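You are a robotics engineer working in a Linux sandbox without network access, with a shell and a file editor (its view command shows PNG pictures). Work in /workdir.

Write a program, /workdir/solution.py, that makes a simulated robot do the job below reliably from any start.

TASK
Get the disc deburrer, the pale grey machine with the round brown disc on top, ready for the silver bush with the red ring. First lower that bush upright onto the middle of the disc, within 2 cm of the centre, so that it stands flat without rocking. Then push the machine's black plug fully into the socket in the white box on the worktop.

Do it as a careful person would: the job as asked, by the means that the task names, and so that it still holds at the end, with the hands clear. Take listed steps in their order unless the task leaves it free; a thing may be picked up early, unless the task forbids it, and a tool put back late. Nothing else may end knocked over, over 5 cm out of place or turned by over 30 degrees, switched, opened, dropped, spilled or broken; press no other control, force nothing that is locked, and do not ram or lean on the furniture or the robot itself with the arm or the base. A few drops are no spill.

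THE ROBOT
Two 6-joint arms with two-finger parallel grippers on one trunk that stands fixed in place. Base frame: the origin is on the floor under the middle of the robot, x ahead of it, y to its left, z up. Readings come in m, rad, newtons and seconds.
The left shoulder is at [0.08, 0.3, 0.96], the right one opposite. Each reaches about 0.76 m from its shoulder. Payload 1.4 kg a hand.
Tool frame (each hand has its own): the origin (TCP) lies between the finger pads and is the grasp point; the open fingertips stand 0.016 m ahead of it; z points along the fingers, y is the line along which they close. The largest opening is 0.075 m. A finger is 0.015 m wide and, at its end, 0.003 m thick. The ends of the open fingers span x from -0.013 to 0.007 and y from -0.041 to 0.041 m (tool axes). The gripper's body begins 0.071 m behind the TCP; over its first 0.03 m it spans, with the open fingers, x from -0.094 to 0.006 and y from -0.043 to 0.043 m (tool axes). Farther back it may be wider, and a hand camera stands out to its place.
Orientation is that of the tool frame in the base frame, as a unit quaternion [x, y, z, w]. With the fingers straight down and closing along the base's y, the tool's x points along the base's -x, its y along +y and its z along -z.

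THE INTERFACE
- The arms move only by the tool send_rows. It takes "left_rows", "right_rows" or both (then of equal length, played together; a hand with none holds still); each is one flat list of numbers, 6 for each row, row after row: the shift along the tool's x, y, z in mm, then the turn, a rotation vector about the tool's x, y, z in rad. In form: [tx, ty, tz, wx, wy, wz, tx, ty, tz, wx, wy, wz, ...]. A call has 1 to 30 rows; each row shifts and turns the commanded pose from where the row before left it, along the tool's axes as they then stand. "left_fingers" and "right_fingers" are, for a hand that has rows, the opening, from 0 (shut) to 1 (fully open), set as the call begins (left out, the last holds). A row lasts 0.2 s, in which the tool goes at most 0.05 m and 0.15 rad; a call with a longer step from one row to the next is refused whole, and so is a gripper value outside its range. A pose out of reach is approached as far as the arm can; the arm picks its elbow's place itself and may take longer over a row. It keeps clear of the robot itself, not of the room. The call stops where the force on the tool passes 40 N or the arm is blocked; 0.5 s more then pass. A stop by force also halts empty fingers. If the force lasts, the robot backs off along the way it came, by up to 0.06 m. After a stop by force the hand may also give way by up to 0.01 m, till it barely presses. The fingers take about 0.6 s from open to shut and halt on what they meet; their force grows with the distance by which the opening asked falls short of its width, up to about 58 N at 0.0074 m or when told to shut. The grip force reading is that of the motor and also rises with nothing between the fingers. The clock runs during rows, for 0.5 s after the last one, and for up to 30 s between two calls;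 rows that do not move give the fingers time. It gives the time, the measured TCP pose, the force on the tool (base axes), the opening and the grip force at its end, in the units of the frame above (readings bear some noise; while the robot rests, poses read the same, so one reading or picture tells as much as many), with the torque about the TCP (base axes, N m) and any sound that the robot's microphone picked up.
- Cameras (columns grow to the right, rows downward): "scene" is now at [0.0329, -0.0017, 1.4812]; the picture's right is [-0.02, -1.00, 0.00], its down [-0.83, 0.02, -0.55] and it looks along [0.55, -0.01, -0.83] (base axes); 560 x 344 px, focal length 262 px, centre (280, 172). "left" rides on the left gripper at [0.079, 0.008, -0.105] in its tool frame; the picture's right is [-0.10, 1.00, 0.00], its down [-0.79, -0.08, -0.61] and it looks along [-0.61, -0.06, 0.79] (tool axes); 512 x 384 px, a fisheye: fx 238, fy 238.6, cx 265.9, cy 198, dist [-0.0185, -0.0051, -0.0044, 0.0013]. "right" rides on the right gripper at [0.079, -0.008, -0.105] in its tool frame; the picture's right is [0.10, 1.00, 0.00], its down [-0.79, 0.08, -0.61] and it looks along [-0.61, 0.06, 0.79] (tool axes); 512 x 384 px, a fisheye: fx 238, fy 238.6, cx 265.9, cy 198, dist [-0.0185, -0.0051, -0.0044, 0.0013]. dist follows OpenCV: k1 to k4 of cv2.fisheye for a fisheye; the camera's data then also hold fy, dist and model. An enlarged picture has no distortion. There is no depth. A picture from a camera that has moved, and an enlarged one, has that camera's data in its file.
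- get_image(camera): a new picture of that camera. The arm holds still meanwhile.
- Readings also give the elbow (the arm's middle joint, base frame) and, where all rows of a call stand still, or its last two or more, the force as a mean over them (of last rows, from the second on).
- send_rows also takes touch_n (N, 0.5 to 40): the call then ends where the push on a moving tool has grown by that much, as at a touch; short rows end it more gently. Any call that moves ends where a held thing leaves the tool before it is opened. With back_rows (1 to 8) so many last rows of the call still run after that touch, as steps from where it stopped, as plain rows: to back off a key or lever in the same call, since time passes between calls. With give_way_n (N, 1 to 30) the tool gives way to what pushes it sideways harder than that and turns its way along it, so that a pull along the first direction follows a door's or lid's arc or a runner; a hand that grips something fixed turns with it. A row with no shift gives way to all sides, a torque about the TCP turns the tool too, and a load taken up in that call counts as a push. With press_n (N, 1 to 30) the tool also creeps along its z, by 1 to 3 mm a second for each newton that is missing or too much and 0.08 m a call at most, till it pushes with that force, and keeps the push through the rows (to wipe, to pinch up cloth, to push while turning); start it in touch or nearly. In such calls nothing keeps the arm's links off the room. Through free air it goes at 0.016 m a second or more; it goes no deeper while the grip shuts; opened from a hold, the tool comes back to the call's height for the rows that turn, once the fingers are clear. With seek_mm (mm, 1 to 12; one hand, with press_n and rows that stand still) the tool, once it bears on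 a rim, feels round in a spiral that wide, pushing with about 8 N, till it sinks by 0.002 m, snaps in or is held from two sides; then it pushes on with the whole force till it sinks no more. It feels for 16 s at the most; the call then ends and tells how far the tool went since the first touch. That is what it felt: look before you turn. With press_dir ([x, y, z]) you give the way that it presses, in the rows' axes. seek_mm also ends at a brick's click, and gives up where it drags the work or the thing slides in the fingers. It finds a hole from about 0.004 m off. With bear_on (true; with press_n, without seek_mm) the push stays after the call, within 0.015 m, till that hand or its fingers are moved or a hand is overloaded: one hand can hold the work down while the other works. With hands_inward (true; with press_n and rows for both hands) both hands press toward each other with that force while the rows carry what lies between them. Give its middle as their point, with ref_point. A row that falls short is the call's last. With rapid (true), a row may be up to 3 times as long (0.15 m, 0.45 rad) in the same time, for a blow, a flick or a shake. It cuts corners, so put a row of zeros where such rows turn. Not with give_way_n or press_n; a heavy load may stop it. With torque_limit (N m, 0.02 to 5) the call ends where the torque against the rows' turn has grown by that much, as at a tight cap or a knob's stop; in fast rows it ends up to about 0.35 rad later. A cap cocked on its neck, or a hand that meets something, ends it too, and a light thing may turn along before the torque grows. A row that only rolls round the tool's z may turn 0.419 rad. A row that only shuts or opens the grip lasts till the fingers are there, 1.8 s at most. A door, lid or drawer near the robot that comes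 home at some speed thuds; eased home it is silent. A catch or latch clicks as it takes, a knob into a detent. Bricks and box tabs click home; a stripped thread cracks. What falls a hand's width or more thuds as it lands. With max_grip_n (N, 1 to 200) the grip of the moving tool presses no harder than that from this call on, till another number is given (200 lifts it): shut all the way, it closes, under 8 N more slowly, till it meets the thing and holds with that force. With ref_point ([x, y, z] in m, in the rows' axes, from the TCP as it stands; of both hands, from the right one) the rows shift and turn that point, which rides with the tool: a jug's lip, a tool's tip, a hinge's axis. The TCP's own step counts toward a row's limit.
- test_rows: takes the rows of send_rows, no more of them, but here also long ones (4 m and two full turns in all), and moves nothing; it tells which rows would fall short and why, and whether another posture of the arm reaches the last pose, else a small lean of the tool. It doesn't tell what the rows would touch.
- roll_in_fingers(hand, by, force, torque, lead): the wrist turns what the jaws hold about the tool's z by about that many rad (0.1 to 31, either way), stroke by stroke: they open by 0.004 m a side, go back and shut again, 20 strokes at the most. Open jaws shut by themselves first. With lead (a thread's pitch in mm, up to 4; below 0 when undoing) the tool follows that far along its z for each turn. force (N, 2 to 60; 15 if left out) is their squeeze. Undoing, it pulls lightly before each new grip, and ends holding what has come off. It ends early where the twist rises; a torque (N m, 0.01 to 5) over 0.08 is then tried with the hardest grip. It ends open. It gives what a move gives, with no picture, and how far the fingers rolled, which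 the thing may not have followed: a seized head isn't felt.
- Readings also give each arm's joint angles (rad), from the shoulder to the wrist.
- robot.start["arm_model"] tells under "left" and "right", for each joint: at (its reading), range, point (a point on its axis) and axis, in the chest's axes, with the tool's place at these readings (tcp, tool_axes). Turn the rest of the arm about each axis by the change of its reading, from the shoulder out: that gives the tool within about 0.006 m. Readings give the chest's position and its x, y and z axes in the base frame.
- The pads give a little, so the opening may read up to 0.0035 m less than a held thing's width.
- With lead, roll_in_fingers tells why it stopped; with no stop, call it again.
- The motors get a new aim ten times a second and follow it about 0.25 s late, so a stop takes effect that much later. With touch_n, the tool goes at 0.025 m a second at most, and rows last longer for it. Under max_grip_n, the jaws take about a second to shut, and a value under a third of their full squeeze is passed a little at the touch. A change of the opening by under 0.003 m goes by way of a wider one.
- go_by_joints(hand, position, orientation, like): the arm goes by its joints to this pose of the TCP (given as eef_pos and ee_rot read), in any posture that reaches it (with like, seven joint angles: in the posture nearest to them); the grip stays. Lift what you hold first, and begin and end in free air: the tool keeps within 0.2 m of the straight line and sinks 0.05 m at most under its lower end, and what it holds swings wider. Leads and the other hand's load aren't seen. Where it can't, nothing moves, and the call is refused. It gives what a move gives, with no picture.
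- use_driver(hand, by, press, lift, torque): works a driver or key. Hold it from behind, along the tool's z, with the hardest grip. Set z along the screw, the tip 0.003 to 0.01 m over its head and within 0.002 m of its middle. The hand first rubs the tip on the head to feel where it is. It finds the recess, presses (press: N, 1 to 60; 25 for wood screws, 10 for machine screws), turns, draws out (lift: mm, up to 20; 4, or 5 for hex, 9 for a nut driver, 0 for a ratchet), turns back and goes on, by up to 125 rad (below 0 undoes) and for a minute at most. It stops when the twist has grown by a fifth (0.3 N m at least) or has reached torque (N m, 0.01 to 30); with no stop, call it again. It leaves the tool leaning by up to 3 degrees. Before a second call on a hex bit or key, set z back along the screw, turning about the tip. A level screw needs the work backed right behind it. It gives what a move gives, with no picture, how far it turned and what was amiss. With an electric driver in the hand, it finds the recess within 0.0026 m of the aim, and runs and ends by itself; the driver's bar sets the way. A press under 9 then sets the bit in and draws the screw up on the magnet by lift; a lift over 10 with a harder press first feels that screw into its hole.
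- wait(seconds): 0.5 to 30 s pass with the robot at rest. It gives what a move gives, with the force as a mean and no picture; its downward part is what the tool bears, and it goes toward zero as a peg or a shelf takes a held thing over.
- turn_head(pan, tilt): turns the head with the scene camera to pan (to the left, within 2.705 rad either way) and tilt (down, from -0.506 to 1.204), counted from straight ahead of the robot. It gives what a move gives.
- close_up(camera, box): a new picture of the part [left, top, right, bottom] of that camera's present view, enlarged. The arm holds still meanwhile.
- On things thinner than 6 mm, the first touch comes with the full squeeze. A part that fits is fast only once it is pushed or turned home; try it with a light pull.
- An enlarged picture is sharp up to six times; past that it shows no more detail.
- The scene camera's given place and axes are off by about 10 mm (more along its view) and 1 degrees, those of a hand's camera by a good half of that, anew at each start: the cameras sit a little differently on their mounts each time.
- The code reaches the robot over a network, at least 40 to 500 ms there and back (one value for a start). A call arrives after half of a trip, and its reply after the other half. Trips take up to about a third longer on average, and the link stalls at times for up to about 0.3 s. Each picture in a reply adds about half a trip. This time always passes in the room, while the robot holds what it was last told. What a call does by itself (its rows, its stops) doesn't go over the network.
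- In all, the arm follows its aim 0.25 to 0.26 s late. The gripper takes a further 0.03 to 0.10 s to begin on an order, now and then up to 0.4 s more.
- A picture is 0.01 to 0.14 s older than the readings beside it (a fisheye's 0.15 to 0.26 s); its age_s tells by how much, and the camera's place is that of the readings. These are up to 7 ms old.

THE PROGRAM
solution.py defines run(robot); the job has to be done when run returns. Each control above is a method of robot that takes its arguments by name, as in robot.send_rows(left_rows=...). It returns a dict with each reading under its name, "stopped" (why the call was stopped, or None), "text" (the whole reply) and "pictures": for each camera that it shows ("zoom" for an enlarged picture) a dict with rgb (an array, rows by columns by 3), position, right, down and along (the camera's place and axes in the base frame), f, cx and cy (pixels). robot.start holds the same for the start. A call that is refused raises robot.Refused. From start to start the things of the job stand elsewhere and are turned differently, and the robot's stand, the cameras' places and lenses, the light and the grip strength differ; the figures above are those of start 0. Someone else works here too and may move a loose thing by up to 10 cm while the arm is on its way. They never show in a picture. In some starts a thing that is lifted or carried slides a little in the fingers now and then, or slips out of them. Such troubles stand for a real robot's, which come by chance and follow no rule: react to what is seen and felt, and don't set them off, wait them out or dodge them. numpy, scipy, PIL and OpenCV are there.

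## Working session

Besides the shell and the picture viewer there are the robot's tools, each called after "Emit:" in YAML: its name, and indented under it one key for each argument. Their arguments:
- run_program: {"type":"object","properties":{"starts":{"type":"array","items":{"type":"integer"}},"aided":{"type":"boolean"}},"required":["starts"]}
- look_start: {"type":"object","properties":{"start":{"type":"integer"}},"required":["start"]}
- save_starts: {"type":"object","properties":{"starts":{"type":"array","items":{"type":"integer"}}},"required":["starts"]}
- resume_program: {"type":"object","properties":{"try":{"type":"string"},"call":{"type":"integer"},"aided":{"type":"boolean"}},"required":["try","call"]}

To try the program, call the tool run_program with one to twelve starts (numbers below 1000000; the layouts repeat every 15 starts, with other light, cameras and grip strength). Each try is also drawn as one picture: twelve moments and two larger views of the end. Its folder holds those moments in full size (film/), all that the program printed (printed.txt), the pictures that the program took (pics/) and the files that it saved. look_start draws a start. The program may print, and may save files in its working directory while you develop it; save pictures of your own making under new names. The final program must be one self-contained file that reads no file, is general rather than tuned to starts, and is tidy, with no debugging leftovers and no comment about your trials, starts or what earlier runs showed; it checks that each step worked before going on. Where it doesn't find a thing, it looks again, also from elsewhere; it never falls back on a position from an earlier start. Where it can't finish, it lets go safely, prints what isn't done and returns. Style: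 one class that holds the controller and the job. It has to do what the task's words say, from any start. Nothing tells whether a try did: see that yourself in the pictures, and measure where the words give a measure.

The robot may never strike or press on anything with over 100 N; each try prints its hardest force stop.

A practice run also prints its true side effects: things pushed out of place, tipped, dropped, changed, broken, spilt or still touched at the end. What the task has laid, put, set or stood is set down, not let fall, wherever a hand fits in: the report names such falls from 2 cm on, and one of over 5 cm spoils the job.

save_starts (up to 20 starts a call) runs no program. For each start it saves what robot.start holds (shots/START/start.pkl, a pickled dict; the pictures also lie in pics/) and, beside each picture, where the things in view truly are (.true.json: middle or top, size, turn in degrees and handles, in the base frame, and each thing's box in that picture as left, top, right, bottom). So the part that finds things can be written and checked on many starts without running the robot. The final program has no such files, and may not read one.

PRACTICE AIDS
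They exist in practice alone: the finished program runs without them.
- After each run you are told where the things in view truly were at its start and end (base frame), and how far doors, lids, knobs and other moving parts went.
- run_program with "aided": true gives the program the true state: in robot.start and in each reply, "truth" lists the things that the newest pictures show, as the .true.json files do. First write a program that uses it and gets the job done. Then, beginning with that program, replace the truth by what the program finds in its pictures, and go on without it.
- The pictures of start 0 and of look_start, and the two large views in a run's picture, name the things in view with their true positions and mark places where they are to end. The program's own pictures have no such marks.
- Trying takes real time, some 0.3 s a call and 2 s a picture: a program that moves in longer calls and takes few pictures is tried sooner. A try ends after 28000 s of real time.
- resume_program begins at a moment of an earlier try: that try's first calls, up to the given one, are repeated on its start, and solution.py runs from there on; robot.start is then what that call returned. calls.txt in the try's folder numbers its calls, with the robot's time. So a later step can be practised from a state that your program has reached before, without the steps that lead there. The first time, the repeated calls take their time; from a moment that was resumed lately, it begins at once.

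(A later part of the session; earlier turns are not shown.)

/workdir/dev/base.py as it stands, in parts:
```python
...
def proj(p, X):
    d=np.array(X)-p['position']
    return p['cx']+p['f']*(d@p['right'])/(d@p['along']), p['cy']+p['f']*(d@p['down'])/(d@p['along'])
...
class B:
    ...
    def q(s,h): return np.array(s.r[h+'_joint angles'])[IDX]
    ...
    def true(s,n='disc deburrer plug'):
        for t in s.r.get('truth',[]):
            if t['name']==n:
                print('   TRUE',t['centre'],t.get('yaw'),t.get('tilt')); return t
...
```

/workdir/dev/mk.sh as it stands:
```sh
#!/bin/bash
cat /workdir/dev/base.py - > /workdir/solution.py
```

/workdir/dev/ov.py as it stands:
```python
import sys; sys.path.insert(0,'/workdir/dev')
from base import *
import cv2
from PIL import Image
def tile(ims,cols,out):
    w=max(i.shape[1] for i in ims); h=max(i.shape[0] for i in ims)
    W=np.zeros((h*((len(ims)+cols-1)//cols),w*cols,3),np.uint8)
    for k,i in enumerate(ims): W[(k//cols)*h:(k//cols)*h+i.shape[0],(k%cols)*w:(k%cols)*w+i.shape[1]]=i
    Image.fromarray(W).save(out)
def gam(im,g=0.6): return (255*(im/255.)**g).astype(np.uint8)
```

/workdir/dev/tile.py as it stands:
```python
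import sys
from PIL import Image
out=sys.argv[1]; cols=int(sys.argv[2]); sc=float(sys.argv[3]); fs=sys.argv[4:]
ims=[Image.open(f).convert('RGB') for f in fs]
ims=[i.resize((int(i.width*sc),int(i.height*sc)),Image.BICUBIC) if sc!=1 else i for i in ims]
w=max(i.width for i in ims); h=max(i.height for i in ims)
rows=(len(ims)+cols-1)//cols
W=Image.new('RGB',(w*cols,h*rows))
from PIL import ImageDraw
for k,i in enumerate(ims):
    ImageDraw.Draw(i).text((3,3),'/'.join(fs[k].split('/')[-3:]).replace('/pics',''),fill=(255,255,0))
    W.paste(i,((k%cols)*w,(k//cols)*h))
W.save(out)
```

View /workdir/dev/t.png

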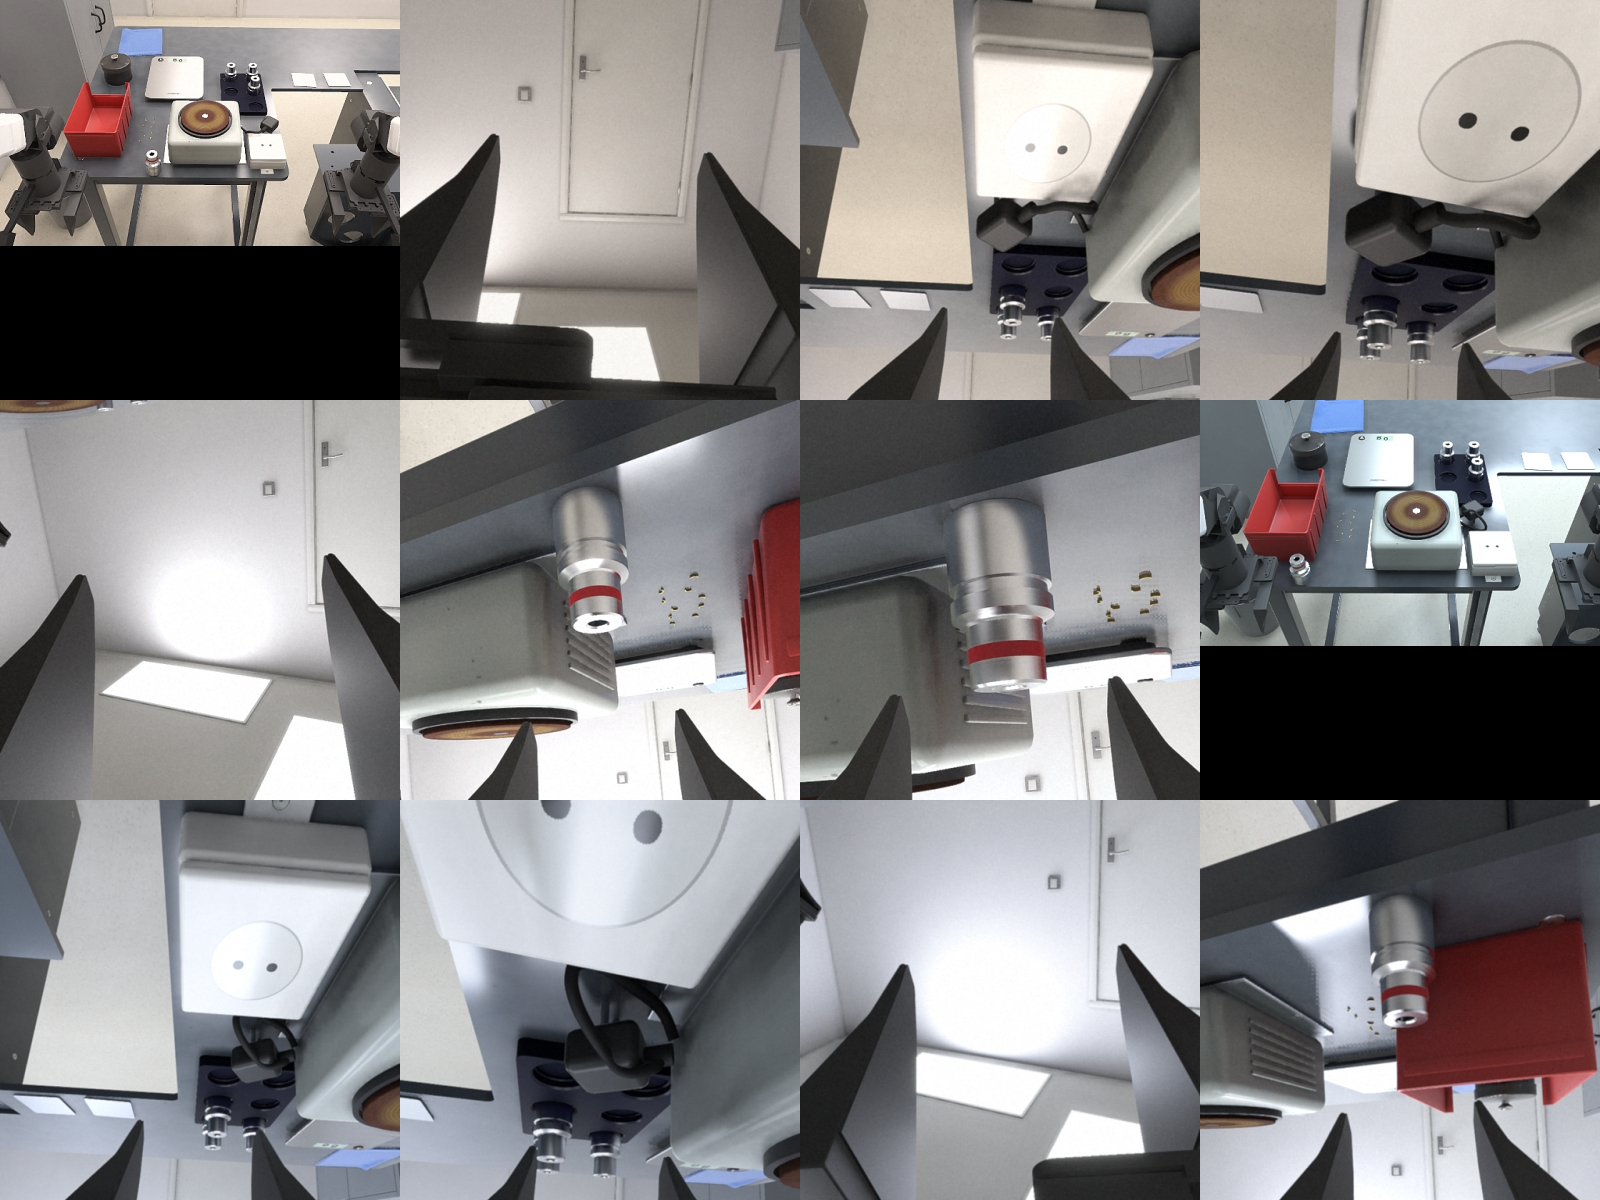

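```bash
cd /workdir
cat > dev/vis.py <<'EOF'
import cv2
import numpy as np
from scipy.spatial.transform import Rotation

X, Y, Z = np.eye(3)
STEP, LINE, ANY, BRIGHT = 1, 2, 0, -1

def unit(v):
    return v / np.linalg.norm(v, axis=-1, keepdims=True)
def turn(vector):
    return cv2.Rodrigues(np.asarray(vector, float))[0]
def turn_of(R):
    return Rotation.from_matrix(R).as_rotvec()

def camera_of(picture):
    axes = np.array([picture["right"], picture["down"], picture["along"]], float)
    rgb = picture["rgb"].astype(np.float32)
    smooth = cv2.GaussianBlur(rgb, (0, 0), 0.9)
    return dict(eye=np.array(picture["position"], float), axes=Rotation.from_matrix(axes).as_matrix(), f=picture["f"],
                centre=np.array([picture["cx"], picture["cy"]]), rgb=smooth, grey=np.log(smooth.mean(2) + 12))
def project(cam, points):
    d = (np.asarray(points) - cam["eye"]) @ cam["axes"].T
    return cam["centre"] + cam["f"] * d[..., :2] / np.maximum(d[..., 2:], 1e-3)
def ray(cam, uv):
    d = (np.asarray(uv, float) - cam["centre"]) / cam["f"]
    return unit(np.concatenate([d, np.ones(d.shape[:-1] + (1,))], -1) @ cam["axes"])
def on_level(cam, uv, z):
    d = ray(cam, uv)
    return cam["eye"] + d * (z - cam["eye"][2]) / d[..., 2:]
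def sample(image, uv):
    flat = uv.reshape(-1, uv.shape[-2], 2).astype(np.float32)
    out = np.concatenate([cv2.remap(image, flat[i:i + 30000], None, cv2.INTER_LINEAR, borderMode=cv2.BORDER_REPLICATE)
                          for i in range(0, len(flat), 30000)])
    return out.reshape(uv.shape[:-1] + image.shape[2:])

def edge(points, along, outward, kind):
    n = len(points)
    return np.hstack([points, np.broadcast_to(along, (n, 3)), np.broadcast_to(outward, (n, 3)), np.full((n, 1), kind)])
def circle(centre, radius, n, kind):
    a = np.linspace(0, 2 * np.pi, n, endpoint=False)
    out = np.stack([np.cos(a), np.sin(a), 0 * a], 1)
    return edge(centre + radius * out, np.cross(Z, out), out, kind)
def box_outline(eye, centre, half, radius, n, kind):
    inner, parts = np.array(half) - radius, [np.zeros((0, 10))]
    for k in range(3):
        e, a, b = np.roll(np.eye(3), -k, 0)
        for sa, sb in ((1, 1), (1, -1), (-1, 1), (-1, -1)):
            mid = centre + inner * (sa * a + sb * b)
            out = unit(np.cross(e, mid - eye))
            out *= np.sign(out @ (sa * a + sb * b))
            if out @ a * sa >= 0 and out @ b * sb >= 0:
                steps = np.linspace(-1, 1, max(2, int(n * inner[k] / inner.max())))
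                parts.append(edge(mid + radius * out + np.outer(steps, inner * e), e, out, kind))
    return np.vstack(parts)

def in_picture(cam, edges, R, t):
    P = edges[:, :3] @ R.T + t
    uv = project(cam, P)
    along = unit(project(cam, P + 1e-4 * edges[:, 3:6] @ R.T) - uv)
    normal = along[:, ::-1] * (1, -1)
    side = ((project(cam, P + 1e-4 * edges[:, 6:9] @ R.T) - uv) * normal).sum(1, keepdims=True)
    normal = normal * np.where(side < 0, -1, 1)
    size = np.array(cam["grey"].shape[::-1])
    return P, uv, normal, ((uv > 3) & (uv < size - 4)).all(1)

def match(image, uv, normal, kind, reach, weak, width=2):
    pad = 2 * width + 2
    s = np.arange(-2 * reach - pad, 2 * reach + pad + 1) / 2
    spots = uv[:, None] + s[:, None] * normal[:, None]
    side = 1.5 * normal[:, None, ::-1] * (1, -1)
    p = (sample(image, spots) + sample(image, spots + side) + sample(image, spots - side)) / 3
    slope = np.roll(p, -2, 1) - np.roll(p, 2, 1)
    wide = np.stack([np.roll(p, 2 * width, 1), np.roll(p, -2 * width, 1)])
    dip = 1.5 * (wide.mean(0) - p) - 0.75 * np.abs(wide[0] - wide[1])
    k = kind[:, None]
    r = np.where(k == LINE, dip, np.where(k == ANY, np.abs(slope), k * slope))
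    before, after = np.roll(r, 1, 1), np.roll(r, -1, 1)
    peak = (r >= before) & (r > after) & (r > weak) & (np.abs(s) <= reach)
    value = np.where(peak, r / (np.abs(r) + 4 * weak) * np.exp(-(s / reach) ** 2), 0)
    rows, best = np.arange(len(uv)), value.argmax(1)
    a, b, c = before[rows, best], r[rows, best], after[rows, best]
    shift = s[best] + np.clip(0.25 * (a - c) / np.minimum(a - 2 * b + c, -1e-9), -0.25, 0.25)
    return shift, np.where(value[rows, best] > 0, b / (np.abs(b) + 2 * weak), 0)

def fit(cam, shape, R, t, spread, reaches, channel="grey", weak=0.015, prior=None, width=2):
    """spread: 6x6 square root of the pose's prior covariance (shift, turn about the origin of the thing)"""
    R0, t0 = prior or (R, t)
    root = np.linalg.inv(spread)
    for reach in reaches:
        edges = shape(R.T @ (cam["eye"] - t))
        P, uv, normal, inside = in_picture(cam, edges, R, t)
        if inside.sum() < 8:
            return dict(R=R, t=t, score=0.0, seen=0.0, info=root.T @ root)
        P, uv, normal, kind = P[inside], uv[inside], normal[inside], edges[inside, 9]
        shift, strength = match(cam[channel], uv, normal, kind, reach, weak, width)
        g = np.stack([((project(cam, P + 1e-5 * e) - uv) * normal).sum(1) for e in np.eye(3)], 1) / 1e-5
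        J = np.hstack([g, np.cross(P - t, g)])
        off = np.r_[t0 - t, turn_of(R0 @ R.T)]
        x = np.zeros(6)
        for scale in np.geomspace(reach, max(0.8, reach / 5), 6):
            w = strength / (1 + ((shift - J @ x) / scale) ** 2) ** 2 / max(1.0, reach / 3) ** 2 / 2
            info = J.T @ (w[:, None] * J) + root.T @ root
            x = np.linalg.solve(info, J.T @ (w * shift) + root.T @ root @ off)
        R, t = turn(x[3:]) @ R, t + x[:3]
    good = strength * np.exp(-((shift - J @ x) / 1.5) ** 2)
    return dict(R=R, t=t, score=good.mean(), seen=inside.mean(), info=info, res=shift - J @ x, good=good, edges=edges[inside], g=g)

def spread(shift, angle):
    return np.diag(np.r_[np.broadcast_to(shift, 3), np.radians(np.broadcast_to(angle, 3))])

G = dict(hs=0.0095, hr=0.0031, cr=0.023, half=0.042, rr=0.003)
def socket_shape(eye):
    """origin: middle of the plate's top; holes along y"""
    rim = box_outline(eye, -0.005 * Z, (G['half'], G['half'], 0.005), G['rr'], 24, ANY)
    return np.vstack([circle(G['hs'] * Y, G['hr'], 16, STEP), circle(-G['hs'] * Y, G['hr'], 16, STEP),
                      circle(0 * Z, G['cr'], 48, LINE), rim[(rim[:, 2] > -0.004) & (np.abs(rim[:, 5]) < 0.5)]])

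def find_socket(cam, R, t, shift=0.03, angle=5):
    scale = cam["f"] / ((t - cam["eye"]) @ cam["axes"][2])
    radius = 0.0026 * scale
    grey = cam["grey"]
    dark = cv2.GaussianBlur(cv2.morphologyEx(grey, cv2.MORPH_BLACKHAT, cv2.getStructuringElement(cv2.MORPH_ELLIPSE, (2*int(2 * radius)+1,) * 2)), (0, 0), radius / 2)
    ground = cv2.GaussianBlur(grey, (0, 0), 2.5 * radius)
    spots = np.argwhere((dark == cv2.dilate(dark, np.ones((int(2 * radius) | 1,) * 2))) & (dark > 0.03) & (ground > np.percentile(ground, 99) - 0.6))[:, ::-1]
    spots = spots[np.linalg.norm(spots - project(cam, t), axis=1) < 2 * shift * scale]
    want = np.diff(project(cam, t + np.outer([-1, 1], 0.0095 * R[:, 1])), axis=0)[0]
    guesses = []
    for a in spots:
        for b in spots:
            miss = np.linalg.norm(b - a - want) / np.linalg.norm(want)
            if miss < 0.4:
                far = np.linalg.norm(t - cam["eye"]) * np.linalg.norm(want) / np.linalg.norm(b - a)
                guesses.append((miss / np.sqrt(min(dark[a[1], a[0]], dark[b[1], b[0]])) + 0.2 / np.sqrt(min(dark[a[1], a[0]], dark[b[1], b[0]])), cam["eye"] + far * ray(cam, (a + b) / 2)))
    guesses.sort(key=lambda g: g[0])
    k = scale / 1000
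    reaches = [int(np.ceil(r * k)) + 1 for r in (5, 4, 3, 2, 1)] + [3, 2]
    fits = [fit(cam, socket_shape, R, place, spread(shift, angle), reaches, prior=(R, t), width=max(2, round(0.7 * k))) for place in [t] + [g[1] for g in guesses[:5]]]
    return max(fits, key=lambda f: f["score"] * f["seen"] ** 0.3)

def draw(pic, cam, shape, f, s=1, col=(0,255,0), im=None, g=0.7):
    if im is None: im = cv2.resize((255*(pic['rgb']/255.)**g).astype(np.uint8), None, fx=s, fy=s, interpolation=cv2.INTER_CUBIC)
    e = shape(f['R'].T @ (cam['eye'] - f['t']))
    for u in project(cam, e[:, :3] @ f['R'].T + f['t']):
        if abs(u).max()<3000: cv2.circle(im, tuple(int(round(x*16)) for x in (u + 0.5) * s - 0.5), 14, col, -1, cv2.LINE_AA, 4)
    return im
EOF
cat > dev/data.py <<'EOF'
import sys; sys.path.insert(0,'/workdir/dev')
import pickle, json, glob, numpy as np
from ov import tile, gam
np.set_printoptions(precision=2,suppress=True,linewidth=170)
def truth(s):
    return {t['name']:t for t in json.load(open(f'/workdir/shots/{s%15}/pics/000_scene.true.json'))['things']}
def pics(tags,run='012'):
    for d in sorted(glob.glob(f'/workdir/runs/{run}_start*')):
        s=int(d.split('start')[-1])
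        for p in pickle.load(open(d+'/log.pkl','rb')):
            if p['tag'] in tags: yield s,p,truth(s)
EOF
cat > dev/t_sock.py <<'EOF'
from data import *
from vis import *
import vis,time
ims=[];acc={}
for s,p,T in pics(['plug','rlook','rpre']):
    cam=camera_of(p); S=np.r_[T['socket']['centre'][:2],0.909]
    t0=time.time();f=find_socket(cam,np.eye(3),S,0.03,5 if p['tag']!='plug' else 1.5)
    e=f['edges']; mm=f['res']/np.abs((f['g']*(e[:,6:9]@f['R'].T)).sum(1))*1000
    r=np.linalg.norm(e[:,:2],axis=1); ok=f['good']>0.1
    parts=[r<0.014,(r>0.02)&(r<0.03),r>0.03]
    tcp=np.array(p['r']['right_eef_pos'])
    print(s,p['tag'],'%.2f %.2f'%(f['score'],f['seen']),(f['t']-S)*1000,np.degrees(turn_of(f['R'])),'tcp true-read',(f['R'].T@(tcp-f['t'])+S-tcp)*1000,np.array([np.median(mm[q&ok]) for q in parts]),'%.1fs'%(time.time()-t0))
    if s in(20,26): ims.append(draw(p,cam,socket_shape,f))
tile(ims,3,'/workdir/dev/t.png')
EOF
cd dev; python3 t_sock.py
```

```text
15 plug 0.56 1.00 [-2.55  2.9  24.85] [-0.38 -0.18 -0.07] tcp true-read [  2.57  -2.75 -25.38] [-0.11  0.26 -0.01] 0.1s
15 rlook 0.57 1.00 [ 1.74 -1.76 -3.94] [0.87 0.82 0.91] tcp true-read [-3.79  3.63  4.22] [-0.31   nan  0.  ] 0.0s
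15 rpre 0.52 0.84 [ 3.78 -2.8  -3.78] [0.3  0.66 0.77] tcp true-read [-4.23  2.64  4.09] [-0.15   nan  0.  ] 0.1s
16 plug 0.57 1.00 [-3.13 -0.81  6.57] [0.23 0.51 0.18] tcp true-read [ 2.92  1.34 -7.77] [-0.37  0.58 -0.01] 0.1s
16 rlook 0.53 0.97 [-10.47   8.05  16.3 ] [ 1.76 -1.16  1.6 ] tcp true-read [ 11.65  -5.34 -15.63] [-0.4  nan -0. ] 0.0s
16 rpre 0.43 0.86 [-16.11  -4.72  14.35] [1.27 1.19 1.2 ] tcp true-read [ 14.95   4.62 -13.02] [-0.18  0.01  0.  ] 0.1s
17 plug 0.57 1.00 [-18.15 -23.92   7.31] [ 0.27  0.57 -0.84] tcp true-read [20.36 21.74 -8.07] [-0.39  0.48 -0.01] 0.1s
17 rlook 0.49 1.00 [ 3.12  8.04 12.74] [ 0.5  -2.33 -1.79] tcp true-read [  1.99  -7.18 -12.41] [-0.08  0.17 -0.01] 0.1s
17 rpre 0.51 0.64 [ 3.95  7.88 12.12] [ 1.37 -0.73 -1.3 ] tcp true-read [ -3.24  -4.8  -13.1 ] [-0.11   nan  0.01] 0.2s
20 plug 0.55 1.00 [-17.48  15.02  -2.17] [1.19 0.76 0.23] tcp true-read [ 17.07 -14.69   3.17] [-0.39  0.46 -0.03] 0.1s
20 rlook 0.52 1.00 [13.31 -1.39 -6.76] [-1.87 -0.81  0.75] tcp true-read [-11.84  -2.52   6.2 ] [-0.38   nan  0.  ] 0.1s
20 rpre 0.49 0.90 [ 7.49 -3.29  0.34] [-2.99  0.54 -1.23] tcp true-read [-7.88  0.23 -0.74] [-0.02  0.03 -0.03] 0.1s
21 plug 0.55 1.00 [-12.46  -0.64   2.13] [-0.15  0.55  0.23] tcp true-read [12.1   1.32 -3.94] [-0.05  0.33 -0.  ] 0.1s
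21 rlook 0.39 1.00 [-15.29  -7.07   7.09] [-0.72  0.89  1.16] tcp true-read [13.23  5.44 -7.13] [ 0.16  0.13 -0.02] 0.1s
21 rpre 0.54 0.53 [ -3.26 -10.58  -1.69] [2.1  0.14 1.27] tcp true-read [ 3.4  11.69  1.34] [-0.11   nan  0.  ] 0.2s
23 plug 0.55 1.00 [-15.44  -8.76  18.32] [-0.14 -0.12  0.01] tcp true-read [ 15.32   8.88 -18.49] [-0.08  0.29 -0.01] 0.1s
23 rlook 0.57 1.00 [19.94  6.68  7.88] [ 1.91 -3.97 -0.45] tcp true-read [-12.38  -3.28  -5.73] [-0.34  1.34  0.  ] 0.1s
23 rpre 0.44 0.89 [ 7.41  0.29 15.3 ] [ 1.34 -0.44 -1.11] tcp true-read [ -6.92   1.93 -15.59] [-0.17  0.   -0.  ] 0.1s
24 plug 0.51 1.00 [-8.49  0.24 11.33] [-0.21  0.44  0.54] tcp true-read [  8.27   1.3  -12.7 ] [0.03 0.29 0.  ] 0.1s
24 rlook 0.55 1.00 [-6.88 -5.24  5.69] [-1.96 -0.65  1.23] tcp true-read [ 7.74  1.46 -6.31] [-0.37   nan  0.01] 0.0s
24 rpre 0.55 0.53 [-7.68 -3.78  4.17] [-2.36 -1.55  1.25] tcp true-read [ 9.43 -0.51 -6.2 ] [-0.02   nan  0.  ] 0.2s
26 plug 0.50 1.00 [-17.34  -6.14   8.9 ] [ 0.13  0.01 -0.3 ] tcp true-read [18.12  5.32 -8.58] [ 0.01  0.24 -0.01] 0.1s
26 rlook 0.56 1.00 [8.07 2.76 5.01] [-0.54 -1.19  1.75] tcp true-read [-6.62 -3.58 -5.12] [-0.39  1.34  0.  ] 0.1s
26 rpre 0.55 0.61 [9.7  3.56 7.55] [-0.61 -2.48  1.68] tcp true-read [ -6.52  -6.3  -10.43] [-0.07   nan -0.  ] 0.2s
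28 plug 0.55 1.00 [-19.59   1.09  22.15] [ 0.38  0.04 -0.28] tcp true-read [ 20.14  -2.34 -21.6 ] [-0.26  0.42 -0.02] 0.1s
28 rlook 0.22 0.93 [-2.36 33.26 18.92] [ 2.27  1.6  -3.  ] tcp true-read [  2.19 -29.06 -16.82] [0.05 0.09 0.01] 0.1s
28 rpre 0.63 0.29 [ 4.4  23.6  15.66] [ 3.69 -0.26 -3.75] tcp true-read [ -2.64 -15.94 -14.47] [nan  0. -0.] 0.2s
29 plug 0.53 1.00 [19.86 10.62 -0.77] [ 0.4  -0.16  0.05] tcp true-read [-20.05 -10.67   2.27] [-0.09  0.31 -0.01] 0.1s
29 rlook 0.53 1.00 [ 2.62  5.72 12.87] [ 3.14 -2.67 -1.15] tcp true-read [  2.6   -0.2  -11.43] [-0.46   nan  0.01] 0.1s
29 rpre 0.52 0.63 [-2.86 -4.72 16.96] [ 2.41 -0.1  -1.6 ] tcp true-read [  3.61   8.69 -16.07] [ 0.05  0.05 -0.01] 0.1s
numpy/_core/fromnumeric.py:3860: RuntimeWarning: Mean of empty slice.
  return _methods._mean(a, axis=axis, dtype=dtype,
numpy/_core/_methods.py:144: RuntimeWarning: invalid value encountered in scalar divide
  ret = ret.dtype.type(ret / rcount)
```

View /workdir/dev/t.png

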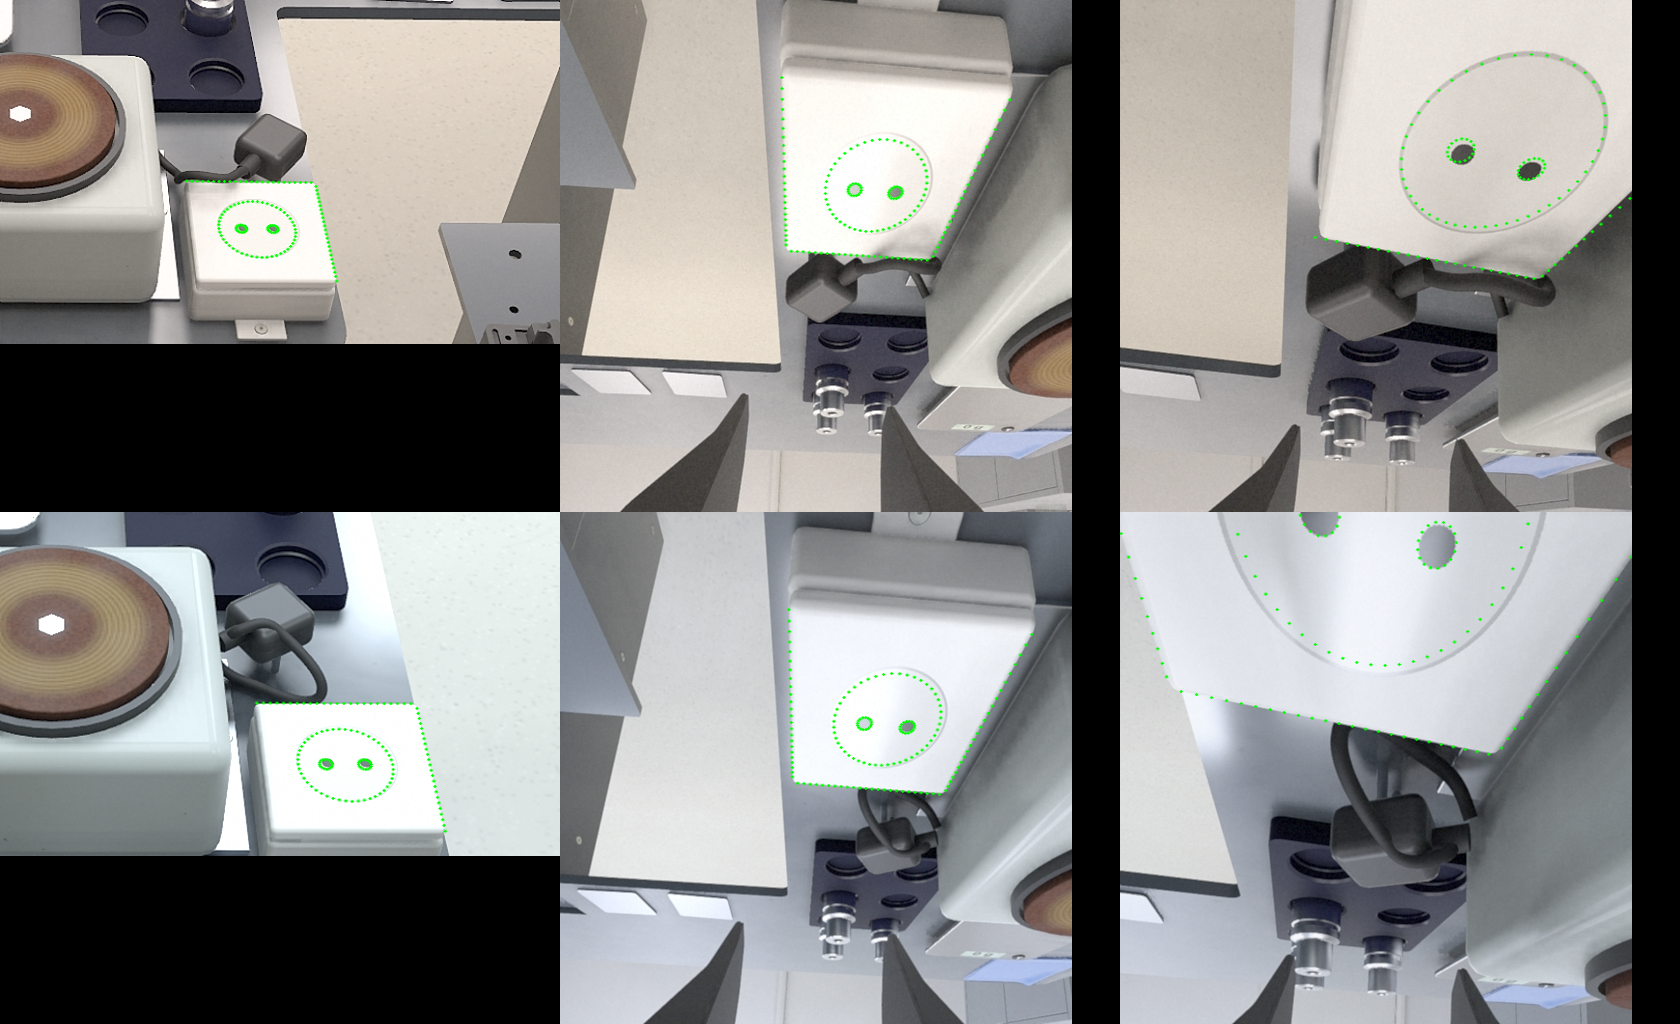

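```bash
cd /workdir/dev; cat > geo.py <<'EOF'
from vis import *
def tune(G,keys,items,shape,reaches=(3,2,2),rounds=4,step=0.0004,sp=None,**kw):
    """items: list of [cam,R,t]"""
    sp=spread(0.03,5) if sp is None else sp
    def ev(keep=False):
        tot=0
        for it in items:
            k=dict(kw); k.update(it[3] if len(it)>3 else {})
            f=fit(it[0],shape,it[1],it[2],sp,reaches,**k); tot+=f['score']
            if keep: it[1],it[2]=f['R'],f['t']
        return tot/len(items)
    best=ev(True)
    for r in range(rounds):
        for k in keys:
            for d in(step,-step):
                moved=False
                while True:
                    G[k]+=d; s=ev()
                    if s>best+1e-4: best=ev(True); moved=True
                    else: G[k]-=d; break
                if moved: break
        print('%.3f'%best,{k:round(G[k]*1000,2) for k in keys},flush=True); step/=2
EOF
cat > t_sock2.py <<'EOF'
from data import *
from geo import *
import vis
vis.G.update(cr=0.0245,hr=0.00275,dz=0.0,cz=0.0)
def socket_shape(eye):
    G=vis.G
    rim = box_outline(eye, (-0.005-G['dz']) * Z, (G['half'], G['half'], 0.005), G['rr'], 24, ANY)
    return np.vstack([circle(G['hs'] * Y, G['hr'], 16, STEP), circle(-G['hs'] * Y, G['hr'], 16, STEP),
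                      circle(-G['cz'] * Z, G['cr'], 48, LINE), rim[(rim[:, 2] > -0.004-G['dz']) & (np.abs(rim[:, 5]) < 0.5)]])
vis.socket_shape=socket_shape
items=[]
for s,p,T in pics(['plug','rlook','rpre']):
    cam=camera_of(p); S=np.r_[T['socket']['centre'][:2],0.909]
    f=find_socket(cam,np.eye(3),S,0.03,5 if p['tag']!='plug' else 1.5)
    k=cam['f']/((S-cam['eye'])@cam['axes'][2])/1000
    if f['score']>0.4: items.append([cam,f['R'],f['t'],dict(width=max(2,round(0.7*k)))])
print(len(items))
tune(vis.G,['cr','hr','half','rr','dz','cz'],items,socket_shape,rounds=4)
EOF
time python3 t_sock2.py
```

```text
29
0.765 {'cr': 24.9, 'hr': 2.75, 'half': 42.0, 'rr': 2.6, 'dz': 0.0, 'cz': 0.0}
0.766 {'cr': 24.9, 'hr': 2.75, 'half': 42.0, 'rr': 2.8, 'dz': 0.0, 'cz': 0.0}
0.766 {'cr': 24.9, 'hr': 2.75, 'half': 42.0, 'rr': 2.8, 'dz': 0.0, 'cz': 0.0}
0.768 {'cr': 24.85, 'hr': 2.8, 'half': 41.95, 'rr': 2.85, 'dz': 0.0, 'cz': 0.0}
real	0m12.050s
user	0m11.808s
sys	0m0.156s
```

```bash
cd /workdir; ls; ls dev; wc -l dev/*.py
```

```text
dev
pics
runs
shots
solution.py
start0
all.png
base.py
data.py
geo.py
ident.py
kin.py
mk.sh
ov.py
reach.py
t.png
t_sock.py
t_sock2.py
tile.py
vis.py
z0.png
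  112 dev/base.py
   11 dev/data.py
   22 dev/geo.py
   24 dev/ident.py
   39 dev/kin.py
   10 dev/ov.py
   16 dev/reach.py
   14 dev/t_sock.py
   18 dev/t_sock2.py
   13 dev/tile.py
  145 dev/vis.py
  424 total
```

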